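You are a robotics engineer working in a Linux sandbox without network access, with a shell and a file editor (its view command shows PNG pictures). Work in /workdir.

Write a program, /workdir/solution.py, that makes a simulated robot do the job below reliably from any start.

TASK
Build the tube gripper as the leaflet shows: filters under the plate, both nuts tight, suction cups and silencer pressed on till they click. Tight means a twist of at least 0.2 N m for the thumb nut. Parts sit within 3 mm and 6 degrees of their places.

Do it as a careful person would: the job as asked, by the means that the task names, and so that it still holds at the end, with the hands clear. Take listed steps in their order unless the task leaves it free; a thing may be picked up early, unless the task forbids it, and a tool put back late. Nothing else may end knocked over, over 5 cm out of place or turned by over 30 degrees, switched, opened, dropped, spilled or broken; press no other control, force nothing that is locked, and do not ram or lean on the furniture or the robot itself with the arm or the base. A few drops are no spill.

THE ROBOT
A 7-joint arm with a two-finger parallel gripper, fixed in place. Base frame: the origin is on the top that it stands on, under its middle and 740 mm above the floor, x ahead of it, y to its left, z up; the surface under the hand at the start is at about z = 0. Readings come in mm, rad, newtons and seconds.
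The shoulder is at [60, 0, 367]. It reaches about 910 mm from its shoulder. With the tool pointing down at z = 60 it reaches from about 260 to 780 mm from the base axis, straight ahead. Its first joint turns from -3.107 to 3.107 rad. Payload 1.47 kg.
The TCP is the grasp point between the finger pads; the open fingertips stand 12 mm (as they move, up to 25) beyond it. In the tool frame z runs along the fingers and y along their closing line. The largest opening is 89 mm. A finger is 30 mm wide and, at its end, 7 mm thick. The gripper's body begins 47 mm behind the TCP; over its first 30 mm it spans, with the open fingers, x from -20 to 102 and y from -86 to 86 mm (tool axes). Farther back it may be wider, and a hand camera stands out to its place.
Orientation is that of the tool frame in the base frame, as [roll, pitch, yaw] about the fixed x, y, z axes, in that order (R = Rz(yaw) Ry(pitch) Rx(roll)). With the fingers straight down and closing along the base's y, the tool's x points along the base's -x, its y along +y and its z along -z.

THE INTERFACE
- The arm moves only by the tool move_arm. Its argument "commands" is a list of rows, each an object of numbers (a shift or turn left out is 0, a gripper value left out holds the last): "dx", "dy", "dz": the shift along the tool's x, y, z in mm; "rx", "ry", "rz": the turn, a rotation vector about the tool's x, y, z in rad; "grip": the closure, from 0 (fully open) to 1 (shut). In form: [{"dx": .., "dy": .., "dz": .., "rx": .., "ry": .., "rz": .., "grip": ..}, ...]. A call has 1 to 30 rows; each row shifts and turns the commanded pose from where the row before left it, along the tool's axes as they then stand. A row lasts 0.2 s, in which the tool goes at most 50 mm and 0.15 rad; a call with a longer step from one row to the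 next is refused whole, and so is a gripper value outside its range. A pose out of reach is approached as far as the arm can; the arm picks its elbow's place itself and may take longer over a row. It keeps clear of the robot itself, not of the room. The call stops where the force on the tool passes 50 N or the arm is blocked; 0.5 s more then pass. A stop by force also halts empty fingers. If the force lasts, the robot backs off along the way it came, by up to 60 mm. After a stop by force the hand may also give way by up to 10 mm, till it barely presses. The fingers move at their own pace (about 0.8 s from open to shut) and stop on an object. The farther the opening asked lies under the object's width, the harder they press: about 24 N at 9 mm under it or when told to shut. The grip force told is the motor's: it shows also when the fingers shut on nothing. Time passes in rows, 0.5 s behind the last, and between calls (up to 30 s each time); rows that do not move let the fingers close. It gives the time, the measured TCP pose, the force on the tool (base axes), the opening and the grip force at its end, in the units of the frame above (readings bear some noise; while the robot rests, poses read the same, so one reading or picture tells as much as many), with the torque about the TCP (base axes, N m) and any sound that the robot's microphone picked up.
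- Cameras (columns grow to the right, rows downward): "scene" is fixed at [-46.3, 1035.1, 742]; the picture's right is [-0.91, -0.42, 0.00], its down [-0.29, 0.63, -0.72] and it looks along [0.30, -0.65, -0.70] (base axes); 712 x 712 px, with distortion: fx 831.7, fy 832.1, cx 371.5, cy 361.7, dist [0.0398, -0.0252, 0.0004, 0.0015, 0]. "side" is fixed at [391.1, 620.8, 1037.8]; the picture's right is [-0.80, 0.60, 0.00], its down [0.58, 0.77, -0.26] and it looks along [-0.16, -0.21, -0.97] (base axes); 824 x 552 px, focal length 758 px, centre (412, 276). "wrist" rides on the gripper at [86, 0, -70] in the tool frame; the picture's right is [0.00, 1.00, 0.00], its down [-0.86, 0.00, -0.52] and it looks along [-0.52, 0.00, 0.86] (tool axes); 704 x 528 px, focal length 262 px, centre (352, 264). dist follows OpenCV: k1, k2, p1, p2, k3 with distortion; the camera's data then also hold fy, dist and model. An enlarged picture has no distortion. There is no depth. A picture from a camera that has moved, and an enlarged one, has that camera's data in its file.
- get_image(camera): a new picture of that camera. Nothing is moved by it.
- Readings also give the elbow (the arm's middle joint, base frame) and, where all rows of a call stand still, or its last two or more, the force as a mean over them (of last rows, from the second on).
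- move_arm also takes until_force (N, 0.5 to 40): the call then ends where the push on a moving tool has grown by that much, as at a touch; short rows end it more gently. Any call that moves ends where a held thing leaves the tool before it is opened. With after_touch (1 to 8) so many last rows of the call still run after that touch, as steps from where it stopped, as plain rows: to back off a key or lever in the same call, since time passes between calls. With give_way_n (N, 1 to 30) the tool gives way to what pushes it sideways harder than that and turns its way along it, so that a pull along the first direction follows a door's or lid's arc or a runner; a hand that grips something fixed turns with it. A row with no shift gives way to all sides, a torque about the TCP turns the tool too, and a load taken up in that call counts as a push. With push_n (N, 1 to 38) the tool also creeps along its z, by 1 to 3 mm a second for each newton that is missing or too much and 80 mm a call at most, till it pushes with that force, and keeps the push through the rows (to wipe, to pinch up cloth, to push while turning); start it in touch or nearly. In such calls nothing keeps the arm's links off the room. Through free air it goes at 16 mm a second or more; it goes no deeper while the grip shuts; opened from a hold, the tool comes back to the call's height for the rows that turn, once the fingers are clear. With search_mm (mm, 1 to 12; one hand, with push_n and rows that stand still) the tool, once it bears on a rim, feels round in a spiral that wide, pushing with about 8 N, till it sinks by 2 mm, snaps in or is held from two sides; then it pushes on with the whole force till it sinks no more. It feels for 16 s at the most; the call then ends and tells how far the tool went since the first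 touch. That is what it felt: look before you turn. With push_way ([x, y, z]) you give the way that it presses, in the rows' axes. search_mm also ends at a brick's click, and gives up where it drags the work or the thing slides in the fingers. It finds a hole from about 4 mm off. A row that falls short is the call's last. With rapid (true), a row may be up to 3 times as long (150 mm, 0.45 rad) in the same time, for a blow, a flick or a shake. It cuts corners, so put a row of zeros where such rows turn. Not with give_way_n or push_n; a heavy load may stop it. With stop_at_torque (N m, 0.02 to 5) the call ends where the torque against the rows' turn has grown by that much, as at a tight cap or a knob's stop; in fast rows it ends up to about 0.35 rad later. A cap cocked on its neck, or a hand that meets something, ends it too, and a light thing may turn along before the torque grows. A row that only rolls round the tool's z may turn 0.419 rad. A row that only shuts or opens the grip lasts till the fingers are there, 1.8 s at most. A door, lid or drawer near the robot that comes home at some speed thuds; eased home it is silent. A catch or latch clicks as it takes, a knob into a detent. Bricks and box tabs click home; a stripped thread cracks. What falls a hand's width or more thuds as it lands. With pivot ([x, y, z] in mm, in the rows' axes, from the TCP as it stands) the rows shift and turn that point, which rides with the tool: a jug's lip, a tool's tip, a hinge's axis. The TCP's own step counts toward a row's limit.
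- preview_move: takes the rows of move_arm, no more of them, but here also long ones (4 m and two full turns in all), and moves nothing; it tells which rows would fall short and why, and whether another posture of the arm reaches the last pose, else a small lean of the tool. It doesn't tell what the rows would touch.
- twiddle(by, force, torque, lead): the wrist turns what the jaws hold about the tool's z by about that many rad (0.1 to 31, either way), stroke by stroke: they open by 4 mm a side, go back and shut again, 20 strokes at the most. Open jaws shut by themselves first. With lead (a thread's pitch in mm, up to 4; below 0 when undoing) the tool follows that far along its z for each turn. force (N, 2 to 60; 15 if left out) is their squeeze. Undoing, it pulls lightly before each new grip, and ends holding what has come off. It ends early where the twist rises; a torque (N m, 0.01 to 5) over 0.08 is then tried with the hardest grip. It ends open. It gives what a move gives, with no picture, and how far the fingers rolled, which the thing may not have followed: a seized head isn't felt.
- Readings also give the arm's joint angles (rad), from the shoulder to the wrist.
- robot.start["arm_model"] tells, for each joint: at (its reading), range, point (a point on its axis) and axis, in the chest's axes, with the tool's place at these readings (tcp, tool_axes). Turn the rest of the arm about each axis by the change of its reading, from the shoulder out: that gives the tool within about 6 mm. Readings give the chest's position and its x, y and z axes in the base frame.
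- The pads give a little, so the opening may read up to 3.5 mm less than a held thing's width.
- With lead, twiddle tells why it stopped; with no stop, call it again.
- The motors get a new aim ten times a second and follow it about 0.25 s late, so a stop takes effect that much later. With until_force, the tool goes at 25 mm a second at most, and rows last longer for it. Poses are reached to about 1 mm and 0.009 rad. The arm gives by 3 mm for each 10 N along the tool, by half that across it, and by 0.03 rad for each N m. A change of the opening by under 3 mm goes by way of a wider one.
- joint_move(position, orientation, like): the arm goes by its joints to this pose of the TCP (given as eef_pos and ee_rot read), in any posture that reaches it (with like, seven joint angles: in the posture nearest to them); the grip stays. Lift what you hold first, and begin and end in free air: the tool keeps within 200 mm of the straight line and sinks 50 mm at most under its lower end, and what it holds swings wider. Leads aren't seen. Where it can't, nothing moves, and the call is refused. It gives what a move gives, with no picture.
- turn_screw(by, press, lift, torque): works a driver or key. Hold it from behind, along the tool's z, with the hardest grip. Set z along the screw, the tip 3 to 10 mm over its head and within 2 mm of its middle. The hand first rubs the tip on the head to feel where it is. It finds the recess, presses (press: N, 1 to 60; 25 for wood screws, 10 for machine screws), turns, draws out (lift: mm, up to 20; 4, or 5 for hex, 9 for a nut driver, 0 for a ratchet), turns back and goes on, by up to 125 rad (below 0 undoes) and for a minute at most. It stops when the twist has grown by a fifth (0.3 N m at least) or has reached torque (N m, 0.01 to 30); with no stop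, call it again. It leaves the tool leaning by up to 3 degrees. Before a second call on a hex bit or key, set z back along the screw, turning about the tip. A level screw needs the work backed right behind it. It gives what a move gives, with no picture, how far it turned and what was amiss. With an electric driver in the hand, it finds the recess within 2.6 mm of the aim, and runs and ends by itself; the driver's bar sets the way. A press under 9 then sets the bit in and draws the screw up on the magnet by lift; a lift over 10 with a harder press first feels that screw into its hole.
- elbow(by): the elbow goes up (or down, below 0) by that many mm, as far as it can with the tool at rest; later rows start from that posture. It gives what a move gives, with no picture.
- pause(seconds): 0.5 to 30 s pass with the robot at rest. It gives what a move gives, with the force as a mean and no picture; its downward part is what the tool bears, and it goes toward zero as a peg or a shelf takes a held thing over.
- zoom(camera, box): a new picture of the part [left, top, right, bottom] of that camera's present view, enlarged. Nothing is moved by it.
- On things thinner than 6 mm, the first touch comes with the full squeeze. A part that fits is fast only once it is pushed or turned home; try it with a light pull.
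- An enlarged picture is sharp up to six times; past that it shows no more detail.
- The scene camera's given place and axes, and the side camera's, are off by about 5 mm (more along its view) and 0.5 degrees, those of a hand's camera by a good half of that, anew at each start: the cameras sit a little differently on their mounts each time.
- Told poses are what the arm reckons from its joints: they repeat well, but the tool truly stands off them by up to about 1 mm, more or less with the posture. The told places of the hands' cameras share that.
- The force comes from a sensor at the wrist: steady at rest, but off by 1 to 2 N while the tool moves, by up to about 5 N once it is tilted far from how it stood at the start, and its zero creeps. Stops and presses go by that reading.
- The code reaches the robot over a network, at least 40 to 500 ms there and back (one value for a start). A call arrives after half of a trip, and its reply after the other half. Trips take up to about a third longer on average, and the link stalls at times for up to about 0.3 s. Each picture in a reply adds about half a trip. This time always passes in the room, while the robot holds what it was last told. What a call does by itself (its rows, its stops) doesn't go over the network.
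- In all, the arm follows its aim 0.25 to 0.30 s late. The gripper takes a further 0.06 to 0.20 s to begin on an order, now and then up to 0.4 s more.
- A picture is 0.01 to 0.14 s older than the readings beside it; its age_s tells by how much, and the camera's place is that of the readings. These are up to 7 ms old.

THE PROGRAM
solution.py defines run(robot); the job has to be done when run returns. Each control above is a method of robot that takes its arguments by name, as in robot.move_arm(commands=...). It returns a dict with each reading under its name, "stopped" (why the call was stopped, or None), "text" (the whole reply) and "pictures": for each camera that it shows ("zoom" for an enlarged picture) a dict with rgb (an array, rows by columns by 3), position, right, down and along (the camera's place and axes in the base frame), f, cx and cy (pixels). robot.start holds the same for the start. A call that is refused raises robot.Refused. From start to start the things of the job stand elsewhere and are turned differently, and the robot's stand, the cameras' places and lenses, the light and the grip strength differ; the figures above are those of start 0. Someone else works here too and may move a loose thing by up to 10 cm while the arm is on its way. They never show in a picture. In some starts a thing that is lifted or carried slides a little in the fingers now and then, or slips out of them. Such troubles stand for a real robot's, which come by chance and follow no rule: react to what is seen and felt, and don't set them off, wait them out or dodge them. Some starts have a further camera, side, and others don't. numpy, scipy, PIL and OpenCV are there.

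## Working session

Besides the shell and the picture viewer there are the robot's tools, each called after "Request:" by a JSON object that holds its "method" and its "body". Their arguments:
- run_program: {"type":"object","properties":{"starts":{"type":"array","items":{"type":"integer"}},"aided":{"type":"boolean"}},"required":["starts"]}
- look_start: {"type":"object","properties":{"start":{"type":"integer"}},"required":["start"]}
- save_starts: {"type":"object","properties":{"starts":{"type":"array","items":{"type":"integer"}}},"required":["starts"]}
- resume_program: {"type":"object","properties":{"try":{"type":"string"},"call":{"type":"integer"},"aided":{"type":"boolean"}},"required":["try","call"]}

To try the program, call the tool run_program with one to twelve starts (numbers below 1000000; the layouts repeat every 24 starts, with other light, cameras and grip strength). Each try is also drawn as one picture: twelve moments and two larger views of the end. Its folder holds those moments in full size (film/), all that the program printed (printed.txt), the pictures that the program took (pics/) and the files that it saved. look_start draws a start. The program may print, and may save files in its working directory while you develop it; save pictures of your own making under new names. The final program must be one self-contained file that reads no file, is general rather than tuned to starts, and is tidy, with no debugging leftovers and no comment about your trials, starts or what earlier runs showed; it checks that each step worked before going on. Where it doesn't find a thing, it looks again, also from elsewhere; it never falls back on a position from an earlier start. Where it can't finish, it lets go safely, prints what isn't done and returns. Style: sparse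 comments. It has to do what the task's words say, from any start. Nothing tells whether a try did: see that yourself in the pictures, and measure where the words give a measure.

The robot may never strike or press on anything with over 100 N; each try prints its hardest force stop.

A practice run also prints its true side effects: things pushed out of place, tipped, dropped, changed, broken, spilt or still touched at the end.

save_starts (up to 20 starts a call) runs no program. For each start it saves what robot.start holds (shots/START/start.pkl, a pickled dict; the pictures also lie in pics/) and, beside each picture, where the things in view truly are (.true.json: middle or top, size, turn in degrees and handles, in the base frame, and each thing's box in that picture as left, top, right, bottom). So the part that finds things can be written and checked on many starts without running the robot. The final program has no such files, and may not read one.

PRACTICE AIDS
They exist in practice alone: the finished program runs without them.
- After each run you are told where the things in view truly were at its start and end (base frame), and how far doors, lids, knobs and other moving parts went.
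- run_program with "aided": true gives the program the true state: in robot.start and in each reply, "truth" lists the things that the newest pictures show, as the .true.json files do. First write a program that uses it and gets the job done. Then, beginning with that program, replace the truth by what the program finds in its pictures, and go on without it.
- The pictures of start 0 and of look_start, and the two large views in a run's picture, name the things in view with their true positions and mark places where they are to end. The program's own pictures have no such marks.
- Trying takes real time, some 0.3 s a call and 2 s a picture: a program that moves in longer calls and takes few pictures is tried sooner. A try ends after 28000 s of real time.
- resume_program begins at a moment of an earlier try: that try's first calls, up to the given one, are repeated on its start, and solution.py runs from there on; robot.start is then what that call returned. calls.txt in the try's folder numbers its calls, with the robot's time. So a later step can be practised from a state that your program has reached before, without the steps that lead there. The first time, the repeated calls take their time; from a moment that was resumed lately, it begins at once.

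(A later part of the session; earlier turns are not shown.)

Request:
{"method": "run_program", "body": {"starts": [24,25,26,27,28,29,30,31,32,33,34,35], "aided": true}}

```text
start 24: the program ran to its end; ended at 804 s after 320 calls; force stops 0; side effects: gripper cup4 is still touched; picture: runs/025_start24/film.png
truly, at the start (base frame, mm): bronze filter middle [434.0, 477.0, 11.0], turned 5.0 degrees; bronze filter middle [191.0, 399.0, 11.0], turned 109.0 degrees; bronze filter middle [312.0, 585.0, 11.0], turned 30.0 degrees; cup plate middle [185.0, 590.0, 14.0], turned -67.0 degrees; thumb nut middle [473.0, 164.0, 8.0], turned -17.0 degrees; thumb nut middle [450.0, 98.0, 8.0], turned 109.0 degrees; suction cup middle [406.0, 333.0, 13.0], turned -175.0 degrees; suction cup middle [352.0, 387.0, 21.0], turned -61.0 degrees; suction cup middle [443.0, 251.0, 13.0], turned -7.0 degrees; suction cup middle [342.0, 186.0, 19.0], turned 83.0 degrees; suction cup middle [375.0, 503.0, 13.0], turned 122.0 degrees; suction cup middle [205.0, 245.0, 13.0], turned -19.0 degrees; silencer middle [371.0, 286.0, 21.0], turned 35.0 degrees; leaflet middle [615.0, 374.0, 133.0], turned -87.0 degrees
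truly, at the end (base frame, mm): bronze filter middle [304.0, 400.0, 51.0], turned 4.0 degrees; bronze filter middle [305.0, 450.0, 51.0], turned 92.0 degrees; bronze filter middle [304.0, 350.0, 51.0], turned 35.0 degrees; cup plate middle [306.0, 401.0, 68.0], turned -90.0 degrees; thumb nut middle [305.0, 300.0, 75.0], turned -41.0 degrees; thumb nut middle [305.0, 500.0, 75.0], turned 82.0 degrees; suction cup middle [323.0, 401.0, 86.0], turned -175.0 degrees; suction cup middle [352.0, 387.0, 21.0], turned -61.0 degrees; suction cup middle [323.0, 351.0, 86.0], turned -82.0 degrees; suction cup middle [342.0, 186.0, 19.0], turned 83.0 degrees; suction cup middle [289.0, 351.0, 110.0], turned 80.0 degrees; suction cup middle [322.0, 451.0, 86.0], turned -64.0 degrees; silencer middle [371.0, 286.0, 21.0], turned 35.0 degrees; leaflet middle [615.0, 374.0, 133.0], turned -87.0 degrees
[110] Trying again: the cup plate has moved.
[320] Trying again: the suction cup did not go home.
[320] Trying again: the suction cup cannot be put down as it is held.
[320] Trying again: the suction cup cannot be put down as it is held.
[320] Trying again: the suction cup cannot be put down as it is held.
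[320] Trying again: the suction cup cannot be put down as it is held.
[320] Trying again: the suction cup cannot be put down as it is held.
[320] Trying again: the suction cup cannot be put down as it is held.
[320] Trying again: the suction cup cannot be put down as it is held.
[320] Trying again: the suction cup cannot be put down as it is held.
[320] Trying again: the suction cup cannot be put down as it is held.
[320] Trying again: the suction cup cannot be put down as it is held.
[320] Trying again: the suction cup cannot be put down as it is held.
[320] Stopped: the suction cup could not be fitted.
[320] Stopped: the suction cup cannot be put down as it is held.
[320] Not done: suction cup, suction cup, suction cup, silencer
done 9 sim 803.9

start 25: the program ran to its end; ended at 1314 s after 530 calls; force stops 0; side effects: none; picture: runs/025_start25/film.png
truly, at the start (base frame, mm): bronze filter middle [434.0, 436.0, 11.0], turned 144.0 degrees; bronze filter middle [280.0, 502.0, 11.0], turned 71.0 degrees; bronze filter middle [315.0, 485.0, 11.0], turned 0.0 degrees; cup plate middle [316.0, 673.0, 23.0], turned -62.0 degrees; thumb nut middle [392.0, 390.0, 8.0], turned -13.0 degrees; thumb nut middle [403.0, 11.0, 14.0], turned -9.0 degrees; suction cup middle [468.0, 301.0, 13.0], turned -106.0 degrees; suction cup middle [487.0, 155.0, 13.0], turned 95.0 degrees; suction cup middle [454.0, -6.0, 13.0], turned 55.0 degrees; suction cup middle [193.0, 333.0, 13.0], turned -139.0 degrees; suction cup middle [370.0, 267.0, 13.0], turned -152.0 degrees; suction cup middle [367.0, 128.0, 19.0], turned -56.0 degrees; silencer middle [317.0, 133.0, 27.0], turned 106.0 degrees
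truly, at the end (base frame, mm): bronze filter middle [305.0, 401.0, 51.0], turned 151.0 degrees; bronze filter middle [304.0, 299.0, 51.0], turned 79.0 degrees; bronze filter middle [305.0, 351.0, 51.0], turned 66.0 degrees; cup plate middle [305.0, 349.0, 68.0], turned 90.0 degrees; thumb nut middle [305.0, 450.0, 75.0], turned -33.0 degrees; thumb nut middle [305.0, 250.0, 75.0], turned -33.0 degrees; suction cup middle [322.0, 399.0, 86.0], turned -136.0 degrees; suction cup middle [322.0, 349.0, 86.0], turned 110.0 degrees; suction cup middle [322.0, 299.0, 86.0], turned 85.0 degrees; suction cup middle [288.0, 349.0, 86.0], turned 116.0 degrees; suction cup middle [288.0, 299.0, 86.0], turned -138.0 degrees; suction cup middle [288.0, 399.0, 86.0], turned -117.0 degrees; silencer middle [148.0, 500.0, 8.0], turned 50.0 degrees
[73] Trying again: the filter cannot be put down as it is held.
[387] Trying again: the silencer cannot be put down as it is held.
[408] Trying again: the silencer cannot be gripped where it is.
[420] Trying again: the silencer cannot be gripped where it is.
[432] Trying again: the silencer cannot be gripped where it is.
[444] Trying again: the silencer cannot be gripped where it is.
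[456] Trying again: the silencer cannot be gripped where it is.
[468] Trying again: the silencer cannot be gripped where it is.
[480] Trying again: the silencer cannot be gripped where it is.
[492] Trying again: the silencer cannot be gripped where it is.
[504] Trying again: the silencer cannot be gripped where it is.
[516] Trying again: the silencer cannot be gripped where it is.
[528] Trying again: the silencer cannot be gripped where it is.
[528] Stopped: the silencer could not be fitted.
[529] Not done: silencer
done 12 sim 1313.7

start 26: the program ran to its end; ended at 1522 s after 634 calls; force stops 0; side effects: none; picture: runs/025_start26/film.png
truly, at the start (base frame, mm): bronze filter middle [120.0, 476.0, 11.0], turned 31.0 degrees; bronze filter middle [330.0, 557.0, 11.0], turned -10.0 degrees; bronze filter middle [400.0, 517.0, 11.0], turned -149.0 degrees; cup plate middle [354.0, 732.0, 28.0], turned 165.0 degrees; thumb nut middle [480.0, 496.0, 8.0], turned 180.0 degrees; thumb nut middle [306.0, 183.0, 14.0], turned 93.0 degrees; suction cup middle [399.0, 380.0, 13.0], turned 57.0 degrees; suction cup middle [468.0, 0.0, 13.0], turned 133.0 degrees; suction cup middle [458.0, 208.0, 13.0], turned 73.0 degrees; suction cup middle [425.0, 69.0, 13.0], turned -167.0 degrees; suction cup middle [399.0, 281.0, 13.0], turned -122.0 degrees; suction cup middle [515.0, 169.0, 13.0], turned 42.0 degrees; silencer middle [89.0, 362.0, 21.0], turned -138.0 degrees
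truly, at the end (base frame, mm): bronze filter middle [305.0, 451.0, 51.0], turned 20.0 degrees; bronze filter middle [305.0, 400.0, 51.0], turned -12.0 degrees; bronze filter middle [305.0, 350.0, 51.0], turned -146.0 degrees; cup plate middle [306.0, 400.0, 68.0], turned 90.0 degrees; thumb nut middle [305.0, 500.0, 75.0], turned 157.0 degrees; thumb nut middle [305.0, 300.0, 75.0], turned 67.0 degrees; suction cup middle [289.0, 450.0, 86.0], turned 73.0 degrees; suction cup middle [323.0, 350.0, 86.0], turned 163.0 degrees; suction cup middle [289.0, 350.0, 86.0], turned -33.0 degrees; suction cup middle [289.0, 400.0, 86.0], turned 134.0 degrees; suction cup middle [323.0, 450.0, 86.0], turned -121.0 degrees; suction cup middle [323.0, 400.0, 86.0], turned -101.0 degrees; silencer middle [121.0, 520.0, 8.0], turned 111.0 degrees
[254] Trying again: the arm was stopped: the held thing left the tool; the commanded pose is now the measured one.
[423] Trying again: the silencer cannot be put down as it is held.
[452] Trying again: the silencer cannot be gripped where it is.
[468] Trying again: the silencer cannot be gripped where it is.
[480] Trying again: the silencer cannot be gripped where it is.
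[492] Trying again: the silencer cannot be gripped where it is.
[504] Trying again: the silencer cannot be gripped where it is.
[516] Trying again: the silencer cannot be gripped where it is.
[528] Trying again: the silencer cannot be gripped where it is.
[540] Trying again: the silencer cannot be gripped where it is.
[589] Trying again: no silencer was found.
[621] Trying again: the silencer cannot be gripped where it is.
[633] Trying again: the silencer cannot be gripped where it is.
[633] Stopped: the silencer could not be fitted.
[634] Not done: silencer
done 12 sim 1521.7

start 27: the program ran to its end; ended at 546 s after 303 calls; force stops 0; side effects: none; picture: runs/025_start27/film.png
truly, at the start (base frame, mm): bronze filter middle [541.0, 47.0, 11.0], turned -20.0 degrees; bronze filter middle [711.0, 285.0, 11.0], turned -91.0 degrees; bronze filter middle [532.0, -128.0, 11.0], turned 132.0 degrees; cup plate middle [600.0, 337.0, 14.0], turned 39.0 degrees; thumb nut middle [215.0, -197.0, 14.0], turned -30.0 degrees; thumb nut middle [302.0, 10.0, 8.0], turned 4.0 degrees; suction cup middle [205.0, -6.0, 13.0], turned 34.0 degrees; suction cup middle [182.0, -321.0, 13.0], turned 154.0 degrees; suction cup middle [460.0, -49.0, 21.0], turned -83.0 degrees; suction cup middle [347.0, 73.0, 13.0], turned 158.0 degrees; suction cup middle [315.0, -195.0, 19.0], turned 102.0 degrees; suction cup middle [528.0, -35.0, 13.0], turned 174.0 degrees; silencer middle [449.0, -197.0, 21.0], turned 133.0 degrees; leaflet middle [657.0, -218.0, 133.0], turned -134.0 degrees
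truly, at the end (base frame, mm): bronze filter middle [393.0, -39.0, 51.0], turned -18.0 degrees; bronze filter middle [463.0, 32.0, 51.0], turned -101.0 degrees; bronze filter middle [428.0, -4.0, 51.0], turned 132.0 degrees; cup plate middle [600.0, 337.0, 14.0], turned 39.0 degrees; thumb nut middle [215.0, -197.0, 14.0], turned -30.0 degrees; thumb nut middle [302.0, 10.0, 8.0], turned 4.0 degrees; suction cup middle [205.0, -6.0, 13.0], turned 34.0 degrees; suction cup middle [182.0, -321.0, 13.0], turned 154.0 degrees; suction cup middle [460.0, -49.0, 21.0], turned -83.0 degrees; suction cup middle [347.0, 73.0, 13.0], turned 158.0 degrees; suction cup middle [315.0, -195.0, 19.0], turned 102.0 degrees; suction cup middle [528.0, -35.0, 13.0], turned 174.0 degrees; silencer middle [449.0, -197.0, 21.0], turned 133.0 degrees; leaflet middle [657.0, -218.0, 133.0], turned -134.0 degrees
[66] Trying again: the filter was missed.
[129] Trying again: the filter does not sit right.
[162] Trying again: the filter does not sit right.
[174] Trying again: the filter cannot be gripped where it is.
[186] Trying again: the filter cannot be gripped where it is.
[198] Trying again: the filter cannot be gripped where it is.
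[230] Trying again: the filter cannot be gripped where it is.
[242] Trying again: the filter cannot be gripped where it is.
[254] Trying again: the filter cannot be gripped where it is.
[266] Trying again: the filter cannot be gripped where it is.
[278] Trying again: the filter cannot be gripped where it is.
[290] Trying again: the filter cannot be gripped where it is.
[302] Trying again: the filter cannot be gripped where it is.
[302] Stopped: the filter could not be fitted.
[303] Not done: filter, cup plate, thumb nut, thumb nut, suction cup, suction cup, suction cup, suction cup, suction cup, suction cup, silencer
done 2 sim 546.0

start 28: the program ran to its end; ended at 771 s after 275 calls; force stops 0; side effects: gripper cup4 is still touched; picture: runs/025_start28/film.png
truly, at the start (base frame, mm): bronze filter middle [325.0, 378.0, 11.0], turned -109.0 degrees; bronze filter middle [323.0, 164.0, 11.0], turned 148.0 degrees; bronze filter middle [373.0, 359.0, 11.0], turned 28.0 degrees; cup plate middle [84.0, 376.0, 31.0], turned 168.0 degrees; thumb nut middle [522.0, 300.0, 8.0], turned -100.0 degrees; thumb nut middle [625.0, 373.0, 8.0], turned 57.0 degrees; suction cup middle [413.0, 300.0, 21.0], turned -15.0 degrees; suction cup middle [372.0, 154.0, 13.0], turned -9.0 degrees; suction cup middle [543.0, 120.0, 13.0], turned 161.0 degrees; suction cup middle [588.0, 170.0, 13.0], turned -25.0 degrees; suction cup middle [710.0, 439.0, 13.0], turned 108.0 degrees; suction cup middle [475.0, 171.0, 13.0], turned -28.0 degrees; silencer middle [427.0, 353.0, 21.0], turned 149.0 degrees; leaflet middle [382.0, 569.0, 133.0], turned -5.0 degrees
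truly, at the end (base frame, mm): bronze filter middle [400.0, 254.0, 51.0], turned -124.0 degrees; bronze filter middle [349.0, 255.0, 51.0], turned 146.0 degrees; bronze filter middle [450.0, 254.0, 51.0], turned 26.0 degrees; cup plate middle [399.0, 255.0, 68.0], turned -1.0 degrees; thumb nut middle [500.0, 255.0, 75.0], turned -111.0 degrees; thumb nut middle [300.0, 255.0, 75.0], turned 31.0 degrees; suction cup middle [413.0, 300.0, 21.0], turned -15.0 degrees; suction cup middle [372.0, 154.0, 13.0], turned -9.0 degrees; suction cup middle [399.0, 272.0, 86.0], turned 161.0 degrees; suction cup middle [449.0, 271.0, 86.0], turned 5.0 degrees; suction cup middle [355.0, 302.0, 46.0], turned -56.0 degrees; suction cup middle [475.0, 171.0, 13.0], turned -28.0 degrees; silencer middle [427.0, 353.0, 21.0], turned 149.0 degrees; leaflet middle [382.0, 569.0, 133.0], turned -5.0 degrees
[275] Trying again: no free way for the arm.
[275] Trying again: no free way for the arm.
[275] Trying again: no free way for the arm.
[275] Trying again: no free way for the arm.
[275] Trying again: no free way for the arm.
[275] Trying again: no free way for the arm.
[275] Trying again: no free way for the arm.
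[275] Trying again: no free way for the arm.
[275] Trying again: no free way for the arm.
[275] Trying again: no free way for the arm.
[275] Trying again: no free way for the arm.
[275] Trying again: no free way for the arm.
[275] Stopped: the suction cup could not be fitted.
[275] Stopped: no free way for the arm.
[275] Not done: suction cup, suction cup, suction cup, suction cup, silencer
done 8 sim 771.1

start 29: the program ran to its end; ended at 1314 s after 569 calls; force stops 0; side effects: none; picture: runs/025_start29/film.png
truly, at the start (base frame, mm): bronze filter middle [699.0, -226.0, 11.0], turned 5.0 degrees; bronze filter middle [497.0, -460.0, 11.0], turned 156.0 degrees; bronze filter middle [405.0, -458.0, 11.0], turned 24.0 degrees; cup plate middle [628.0, -317.0, 18.0], turned -168.0 degrees; thumb nut middle [400.0, -224.0, 8.0], turned 115.0 degrees; thumb nut middle [-48.0, -447.0, 8.0], turned -27.0 degrees; suction cup middle [288.0, -418.0, 13.0], turned -81.0 degrees; suction cup middle [-20.0, -290.0, 19.0], turned -158.0 degrees; suction cup middle [185.0, -401.0, 13.0], turned -81.0 degrees; suction cup middle [193.0, -91.0, 13.0], turned -156.0 degrees; suction cup middle [364.0, -147.0, 13.0], turned 159.0 degrees; suction cup middle [45.0, -347.0, 19.0], turned -113.0 degrees; silencer middle [350.0, -409.0, 21.0], turned -64.0 degrees; leaflet middle [320.0, -613.0, 133.0], turned -173.0 degrees
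truly, at the end (base frame, mm): bronze filter middle [349.0, -306.0, 51.0], turned -15.0 degrees; bronze filter middle [250.0, -305.0, 51.0], turned 146.0 degrees; bronze filter middle [300.0, -305.0, 51.0], turned 25.0 degrees; cup plate middle [301.0, -305.0, 68.0], turned 180.0 degrees; thumb nut middle [200.0, -305.0, 75.0], turned 56.0 degrees; thumb nut middle [400.0, -305.0, 75.0], turned -44.0 degrees; suction cup middle [301.0, -322.0, 86.0], turned -81.0 degrees; suction cup middle [351.0, -323.0, 86.0], turned -114.0 degrees; suction cup middle [251.0, -322.0, 86.0], turned -21.0 degrees; suction cup middle [471.0, -103.0, 13.0], turned 78.0 degrees; suction cup middle [301.0, -288.0, 86.0], turned -78.0 degrees; suction cup middle [251.0, -288.0, 86.0], turned -99.0 degrees; silencer middle [350.0, -409.0, 21.0], turned -64.0 degrees
[224] Trying again: the suction cup did not go home.
[355] Trying again: the suction cup did not go home.
[375] Trying again: the suction cup cannot be gripped where it is.
[435] Trying again: the suction cup cannot be gripped where it is.
[447] Trying again: the suction cup cannot be gripped where it is.
[459] Trying again: the suction cup cannot be gripped where it is.
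[471] Trying again: the suction cup cannot be gripped where it is.
[483] Trying again: the suction cup cannot be gripped where it is.
[495] Trying again: the suction cup cannot be gripped where it is.
[507] Trying again: the suction cup cannot be gripped where it is.
[519] Trying again: the suction cup cannot be gripped where it is.
[531] Trying again: the suction cup cannot be gripped where it is.
[543] Trying again: the suction cup cannot be gripped where it is.
[555] Trying again: the suction cup cannot be gripped where it is.
[567] Trying again: the suction cup cannot be gripped where it is.
[567] Stopped: the suction cup could not be fitted.
[568] Not done: suction cup, silencer
done 11 sim 1314.1

start 30: the program ran to its end; ended at 202 s after 113 calls; force stops 0; side effects: gripper plate is still touched; picture: runs/025_start30/film.png
truly, at the start (base frame, mm): bronze filter middle [312.0, 64.0, 11.0], turned -29.0 degrees; bronze filter middle [86.0, 451.0, 11.0], turned 3.0 degrees; bronze filter middle [334.0, 215.0, 11.0], turned 45.0 degrees; cup plate middle [101.0, 286.0, 18.0], turned -137.0 degrees; thumb nut middle [523.0, 424.0, 8.0], turned 65.0 degrees; thumb nut middle [414.0, 393.0, 8.0], turned -8.0 degrees; suction cup middle [346.0, 392.0, 13.0], turned -130.0 degrees; suction cup middle [747.0, 470.0, 13.0], turned -147.0 degrees; suction cup middle [568.0, 220.0, 13.0], turned 175.0 degrees; suction cup middle [761.0, 264.0, 19.0], turned 31.0 degrees; suction cup middle [587.0, 411.0, 11.0], turned -126.0 degrees; suction cup middle [725.0, 322.0, 19.0], turned -19.0 degrees; silencer middle [451.0, 194.0, 21.0], turned -155.0 degrees; leaflet middle [455.0, 604.0, 133.0], turned 0.0 degrees
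truly, at the end (base frame, mm): bronze filter middle [400.0, 304.0, 51.0], turned -36.0 degrees; bronze filter middle [500.0, 305.0, 51.0], turned -11.0 degrees; bronze filter middle [450.0, 305.0, 51.0], turned 43.0 degrees; cup plate middle [450.0, 306.0, 114.0], turned 180.0 degrees; thumb nut middle [523.0, 424.0, 8.0], turned 65.0 degrees; thumb nut middle [414.0, 393.0, 8.0], turned -8.0 degrees; suction cup middle [346.0, 392.0, 13.0], turned -130.0 degrees; suction cup middle [747.0, 470.0, 13.0], turned -147.0 degrees; suction cup middle [568.0, 220.0, 13.0], turned 175.0 degrees; suction cup middle [761.0, 264.0, 19.0], turned 31.0 degrees; suction cup middle [587.0, 411.0, 11.0], turned -126.0 degrees; suction cup middle [725.0, 322.0, 19.0], turned -19.0 degrees; silencer middle [451.0, 194.0, 21.0], turned -155.0 degrees; leaflet middle [455.0, 604.0, 133.0], turned 0.0 degrees
[113] Trying again: the cup plate cannot be put down as it is held.
[113] Trying again: the cup plate cannot be put down as it is held.
[113] Trying again: the cup plate cannot be put down as it is held.
[113] Trying again: the cup plate cannot be put down as it is held.
[113] Trying again: the cup plate cannot be put down as it is held.
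[113] Trying again: the cup plate cannot be put down as it is held.
[113] Trying again: the cup plate cannot be put down as it is held.
[113] Trying again: the cup plate cannot be put down as it is held.
[113] Trying again: the cup plate cannot be put down as it is held.
[113] Trying again: the cup plate cannot be put down as it is held.
[113] Trying again: the cup plate cannot be put down as it is held.
[113] Trying again: the cup plate cannot be put down as it is held.
[113] Stopped: the cup plate could not be fitted.
[113] Stopped: the cup plate cannot be put down as it is held.
[113] Not done: cup plate, thumb nut, thumb nut, suction cup, suction cup, suction cup, suction cup, suction cup, suction cup, silencer
done 3 sim 201.5

start 31: the program ran to its end; ended at 1981 s after 934 calls; force stops 0; side effects: none; picture: runs/025_start31/film.png
truly, at the start (base frame, mm): bronze filter middle [596.0, -178.0, 11.0], turned 167.0 degrees; bronze filter middle [478.0, -109.0, 11.0], turned -177.0 degrees; bronze filter middle [606.0, -268.0, 11.0], turned -38.0 degrees; cup plate middle [567.0, -357.0, 28.0], turned -6.0 degrees; thumb nut middle [401.0, -100.0, 8.0], turned 173.0 degrees; thumb nut middle [132.0, -345.0, 14.0], turned 138.0 degrees; suction cup middle [528.0, -141.0, 13.0], turned -60.0 degrees; suction cup middle [361.0, -368.0, 13.0], turned 140.0 degrees; suction cup middle [186.0, -422.0, 13.0], turned -108.0 degrees; suction cup middle [49.0, -445.0, 13.0], turned 93.0 degrees; suction cup middle [95.0, -240.0, 19.0], turned 10.0 degrees; suction cup middle [403.0, -152.0, 13.0], turned -168.0 degrees; silencer middle [417.0, -341.0, 21.0], turned 103.0 degrees; leaflet middle [424.0, -571.0, 133.0], turned 177.0 degrees
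truly, at the end (base frame, mm): bronze filter middle [401.0, -255.0, 51.0], turned 161.0 degrees; bronze filter middle [350.0, -255.0, 51.0], turned -174.0 degrees; bronze filter middle [451.0, -255.0, 51.0], turned -33.0 degrees; cup plate middle [400.0, -255.0, 68.0], turned 0.0 degrees; thumb nut middle [500.0, -255.0, 75.0], turned 138.0 degrees; thumb nut middle [300.0, -255.0, 75.0], turned 112.0 degrees; suction cup middle [350.0, -272.0, 86.0], turned -61.0 degrees; suction cup middle [450.0, -272.0, 86.0], turned 140.0 degrees; suction cup middle [400.0, -272.0, 86.0], turned -167.0 degrees; suction cup middle [350.0, -238.0, 86.0], turned 94.0 degrees; suction cup middle [400.0, -238.0, 86.0], turned -5.0 degrees; suction cup middle [450.0, -238.0, 86.0], turned -108.0 degrees; silencer middle [474.0, -38.0, 8.0], turned -25.0 degrees
[379] Trying again: the silencer keeps turning in the fingers.
[446] Trying again: no silencer was found.
[496] Trying again: no silencer was found.
[543] Trying again: no silencer was found.
[590] Trying again: no silencer was found.
[640] Trying again: no silencer was found.
[687] Trying again: no silencer was found.
[734] Trying again: no silencer was found.
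[784] Trying again: no silencer was found.
[831] Trying again: no silencer was found.
[878] Trying again: no silencer was found.
[928] Trying again: no silencer was found.
[928] Stopped: the silencer could not be fitted.
[929] Not done: silencer
done 12 sim 1981.1

start 32: the program ran to its end; ended at 1192 s after 502 calls; force stops 0; side effects: none; picture: runs/025_start32/film.png
truly, at the start (base frame, mm): bronze filter middle [547.0, 490.0, 11.0], turned 33.0 degrees; bronze filter middle [573.0, 150.0, 11.0], turned -106.0 degrees; bronze filter middle [598.0, 113.0, 11.0], turned 54.0 degrees; cup plate middle [729.0, 396.0, 27.0], turned -113.0 degrees; thumb nut middle [308.0, 10.0, 14.0], turned 70.0 degrees; thumb nut middle [498.0, 32.0, 8.0], turned 27.0 degrees; suction cup middle [326.0, 81.0, 19.0], turned -39.0 degrees; suction cup middle [301.0, -102.0, 19.0], turned 151.0 degrees; suction cup middle [259.0, 232.0, 13.0], turned -121.0 degrees; suction cup middle [340.0, 281.0, 13.0], turned -50.0 degrees; suction cup middle [373.0, 221.0, 13.0], turned 171.0 degrees; suction cup middle [529.0, 101.0, 13.0], turned -176.0 degrees; silencer middle [230.0, 90.0, 21.0], turned -150.0 degrees
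truly, at the end (base frame, mm): bronze filter middle [463.0, 173.0, 51.0], turned 28.0 degrees; bronze filter middle [499.0, 209.0, 51.0], turned -124.0 degrees; bronze filter middle [428.0, 138.0, 51.0], turned 55.0 degrees; cup plate middle [464.0, 173.0, 68.0], turned -135.0 degrees; thumb nut middle [392.0, 102.0, 75.0], turned 41.0 degrees; thumb nut middle [534.0, 244.0, 75.0], turned 38.0 degrees; suction cup middle [476.0, 161.0, 86.0], turned -53.0 degrees; suction cup middle [417.0, 150.0, 86.0], turned 105.0 degrees; suction cup middle [452.0, 185.0, 86.0], turned -31.0 degrees; suction cup middle [511.0, 196.0, 86.0], turned 26.0 degrees; suction cup middle [309.0, 189.0, 11.0], turned 112.0 degrees; suction cup middle [441.0, 126.0, 86.0], turned -161.0 degrees; silencer middle [230.0, 90.0, 21.0], turned -150.0 degrees
[62] Trying again: the filter cannot be put down as it is held.
[219] Trying again: the suction cup has moved.
[232] Trying again: the suction cup cannot be gripped where it is.
[369] Trying again: the suction cup cannot be gripped where it is.
[381] Trying again: the suction cup cannot be gripped where it is.
[393] Trying again: the suction cup cannot be gripped where it is.
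[405] Trying again: the suction cup cannot be gripped where it is.
[417] Trying again: the suction cup cannot be gripped where it is.
[429] Trying again: the suction cup cannot be gripped where it is.
[441] Trying again: the suction cup cannot be gripped where it is.
[453] Trying again: the suction cup cannot be gripped where it is.
[465] Trying again: the suction cup cannot be gripped where it is.
[477] Trying again: the suction cup cannot be gripped where it is.
[489] Trying again: the suction cup cannot be gripped where it is.
[501] Trying again: the suction cup cannot be gripped where it is.
[501] Stopped: the suction cup could not be fitted.
[502] Not done: suction cup, silencer
done 11 sim 1191.9

start 33: the program ran to its end; ended at 1286 s after 610 calls; force stops 0; side effects: none; picture: runs/025_start33/film.png
truly, at the start (base frame, mm): bronze filter middle [450.0, -171.0, 11.0], turned -85.0 degrees; bronze filter middle [321.0, 94.0, 11.0], turned -28.0 degrees; bronze filter middle [351.0, 284.0, 11.0], turned -29.0 degrees; cup plate middle [298.0, 216.0, 26.0], turned -155.0 degrees; thumb nut middle [601.0, 34.0, 8.0], turned 23.0 degrees; thumb nut middle [737.0, -103.0, 8.0], turned 179.0 degrees; suction cup middle [499.0, -338.0, 13.0], turned -42.0 degrees; suction cup middle [516.0, -216.0, 13.0], turned -42.0 degrees; suction cup middle [751.0, -257.0, 19.0], turned 173.0 degrees; suction cup middle [659.0, -83.0, 13.0], turned -128.0 degrees; suction cup middle [471.0, 13.0, 13.0], turned 63.0 degrees; suction cup middle [652.0, -14.0, 13.0], turned 46.0 degrees; silencer middle [544.0, -272.0, 21.0], turned -15.0 degrees
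truly, at the end (base frame, mm): bronze filter middle [498.0, -67.0, 51.0], turned -82.0 degrees; bronze filter middle [534.0, -103.0, 51.0], turned -26.0 degrees; bronze filter middle [570.0, -138.0, 51.0], turned -26.0 degrees; cup plate middle [535.0, -103.0, 68.0], turned 135.0 degrees; thumb nut middle [605.0, -173.0, 75.0], turned -19.0 degrees; thumb nut middle [463.0, -32.0, 75.0], turned 125.0 degrees; suction cup middle [558.0, -151.0, 86.0], turned -57.0 degrees; suction cup middle [582.0, -127.0, 86.0], turned -12.0 degrees; suction cup middle [523.0, -115.0, 86.0], turned 8.0 degrees; suction cup middle [511.0, -56.0, 86.0], turned -142.0 degrees; suction cup middle [547.0, -91.0, 86.0], turned 43.0 degrees; suction cup middle [487.0, -80.0, 86.0], turned -178.0 degrees; silencer middle [386.0, -291.0, 8.0], turned 2.0 degrees
[133] Trying again: the thumb nut has moved.
[190] Trying again: the arm was stopped: the held thing left the tool; the commanded pose is now the measured one.
[432] Trying again: the silencer keeps turning in the fingers.
[449] Trying again: the silencer cannot be gripped where it is.
[461] Trying again: the silencer cannot be gripped where it is.
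[473] Trying again: the silencer cannot be gripped where it is.
[495] Trying again: the silencer cannot be gripped where it is.
[507] Trying again: the silencer cannot be gripped where it is.
[519] Trying again: the silencer cannot be gripped where it is.
[541] Trying again: the silencer cannot be gripped where it is.
[553] Trying again: the silencer cannot be gripped where it is.
[575] Trying again: the silencer cannot be gripped where it is.
[587] Trying again: the silencer cannot be gripped where it is.
[609] Trying again: the silencer cannot be gripped where it is.
[609] Stopped: the silencer could not be fitted.
[610] Not done: silencer
done 12 sim 1286.5

start 34: the program ran to its end; ended at 234 s after 128 calls; force stops 0; side effects: gripper filter2 is still touched; picture: runs/025_start34/film.png
truly, at the start (base frame, mm): bronze filter middle [367.0, -433.0, 11.0], turned -101.0 degrees; bronze filter middle [144.0, -622.0, 11.0], turned 119.0 degrees; bronze filter middle [538.0, -555.0, 11.0], turned -101.0 degrees; cup plate middle [448.0, -601.0, 14.0], turned -91.0 degrees; thumb nut middle [198.0, -396.0, 11.0], turned 45.0 degrees; thumb nut middle [-255.0, -249.0, 8.0], turned 173.0 degrees; suction cup middle [358.0, -380.0, 13.0], turned 139.0 degrees; suction cup middle [158.0, -212.0, 13.0], turned -57.0 degrees; suction cup middle [-132.0, -333.0, 13.0], turned 173.0 degrees; suction cup middle [279.0, -473.0, 13.0], turned 170.0 degrees; suction cup middle [-74.0, -410.0, 13.0], turned -46.0 degrees; suction cup middle [73.0, -508.0, 13.0], turned 100.0 degrees; silencer middle [1.0, -200.0, 21.0], turned 149.0 degrees; leaflet middle [-70.0, -662.0, 133.0], turned 139.0 degrees
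truly, at the end (base frame, mm): bronze filter middle [137.0, -428.0, 51.0], turned -103.0 degrees; bronze filter middle [103.0, -393.0, 51.0], turned 123.0 degrees; bronze filter middle [174.0, -463.0, 82.0], turned -107.0 degrees; cup plate middle [448.0, -601.0, 14.0], turned -91.0 degrees; thumb nut middle [198.0, -396.0, 11.0], turned 45.0 degrees; thumb nut middle [-255.0, -249.0, 8.0], turned 173.0 degrees; suction cup middle [358.0, -380.0, 13.0], turned 139.0 degrees; suction cup middle [158.0, -212.0, 13.0], turned -57.0 degrees; suction cup middle [-132.0, -333.0, 13.0], turned 173.0 degrees; suction cup middle [279.0, -473.0, 13.0], turned 170.0 degrees; suction cup middle [-74.0, -410.0, 13.0], turned -46.0 degrees; suction cup middle [73.0, -508.0, 13.0], turned 100.0 degrees; silencer middle [1.0, -200.0, 21.0], turned 149.0 degrees; leaflet middle [-70.0, -662.0, 133.0], turned 139.0 degrees
[107] Trying again: the filter does not sit right.
[128] Trying again: the filter cannot be put down as it is held.
[128] Trying again: the filter cannot be put down as it is held.
[128] Trying again: the filter cannot be put down as it is held.
[128] Trying again: the filter cannot be put down as it is held.
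[128] Trying again: the filter cannot be put down as it is held.
[128] Trying again: the filter cannot be put down as it is held.
[128] Trying again: the filter cannot be put down as it is held.
[128] Trying again: the filter cannot be put down as it is held.
[128] Trying again: the filter cannot be put down as it is held.
[128] Trying again: the filter cannot be put down as it is held.
[128] Trying again: the filter cannot be put down as it is held.
[128] Stopped: the filter could not be fitted.
[128] Stopped: the filter cannot be put down as it is held.
[128] Not done: filter, cup plate, thumb nut, thumb nut, suction cup, suction cup, suction cup, suction cup, suction cup, suction cup, silencer
done 2 sim 233.1

start 35: the program ran to its end; ended at 1151 s after 536 calls; force stops 0; side effects: none; picture: runs/025_start35/film.png
truly, at the start (base frame, mm): bronze filter middle [119.0, 246.0, 11.0], turned 100.0 degrees; bronze filter middle [250.0, 234.0, 11.0], turned 49.0 degrees; bronze filter middle [396.0, 220.0, 11.0], turned -98.0 degrees; cup plate middle [27.0, 332.0, 24.0], turned 51.0 degrees; thumb nut middle [354.0, 169.0, 11.0], turned 67.0 degrees; thumb nut middle [565.0, 84.0, 8.0], turned -133.0 degrees; suction cup middle [417.0, -244.0, 13.0], turned -77.0 degrees; suction cup middle [403.0, -47.0, 19.0], turned 107.0 degrees; suction cup middle [433.0, 183.0, 13.0], turned -170.0 degrees; suction cup middle [589.0, -131.0, 19.0], turned -130.0 degrees; suction cup middle [682.0, -129.0, 13.0], turned 71.0 degrees; suction cup middle [621.0, -8.0, 13.0], turned 91.0 degrees; silencer middle [409.0, 147.0, 21.0], turned 57.0 degrees; leaflet middle [543.0, 329.0, 133.0], turned -47.0 degrees
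truly, at the end (base frame, mm): bronze filter middle [286.0, 145.0, 51.0], turned 86.0 degrees; bronze filter middle [357.0, 75.0, 51.0], turned 48.0 degrees; bronze filter middle [322.0, 110.0, 51.0], turned -100.0 degrees; cup plate middle [322.0, 108.0, 68.0], turned -45.0 degrees; thumb nut middle [392.0, 39.0, 75.0], turned 85.0 degrees; thumb nut middle [251.0, 180.0, 75.0], turned -38.0 degrees; suction cup middle [310.0, 96.0, 86.0], turned 88.0 degrees; suction cup middle [345.0, 61.0, 86.0], turned -178.0 degrees; suction cup middle [298.0, 156.0, 86.0], turned 175.0 degrees; suction cup middle [334.0, 120.0, 86.0], turned -69.0 degrees; suction cup middle [274.0, 132.0, 86.0], turned -107.0 degrees; suction cup middle [369.0, 85.0, 86.0], turned 108.0 degrees; silencer middle [360.0, -237.0, 8.0], turned -63.0 degrees
[39] Trying again: the filter was missed.
[389] Trying again: the silencer cannot be put down as it is held.
[415] Trying again: the silencer cannot be gripped where it is.
[427] Trying again: the silencer cannot be gripped where it is.
[439] Trying again: the silencer cannot be gripped where it is.
[451] Trying again: the silencer cannot be gripped where it is.
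[463] Trying again: the silencer cannot be gripped where it is.
[475] Trying again: the silencer cannot be gripped where it is.
[487] Trying again: the silencer cannot be gripped where it is.
[499] Trying again: the silencer cannot be gripped where it is.
[511] Trying again: the silencer cannot be gripped where it is.
[523] Trying again: the silencer cannot be gripped where it is.
[535] Trying again: the silencer cannot be gripped where it is.
[535] Stopped: the silencer could not be fitted.
[536] Not done: silencer
done 12 sim 1150.6
```

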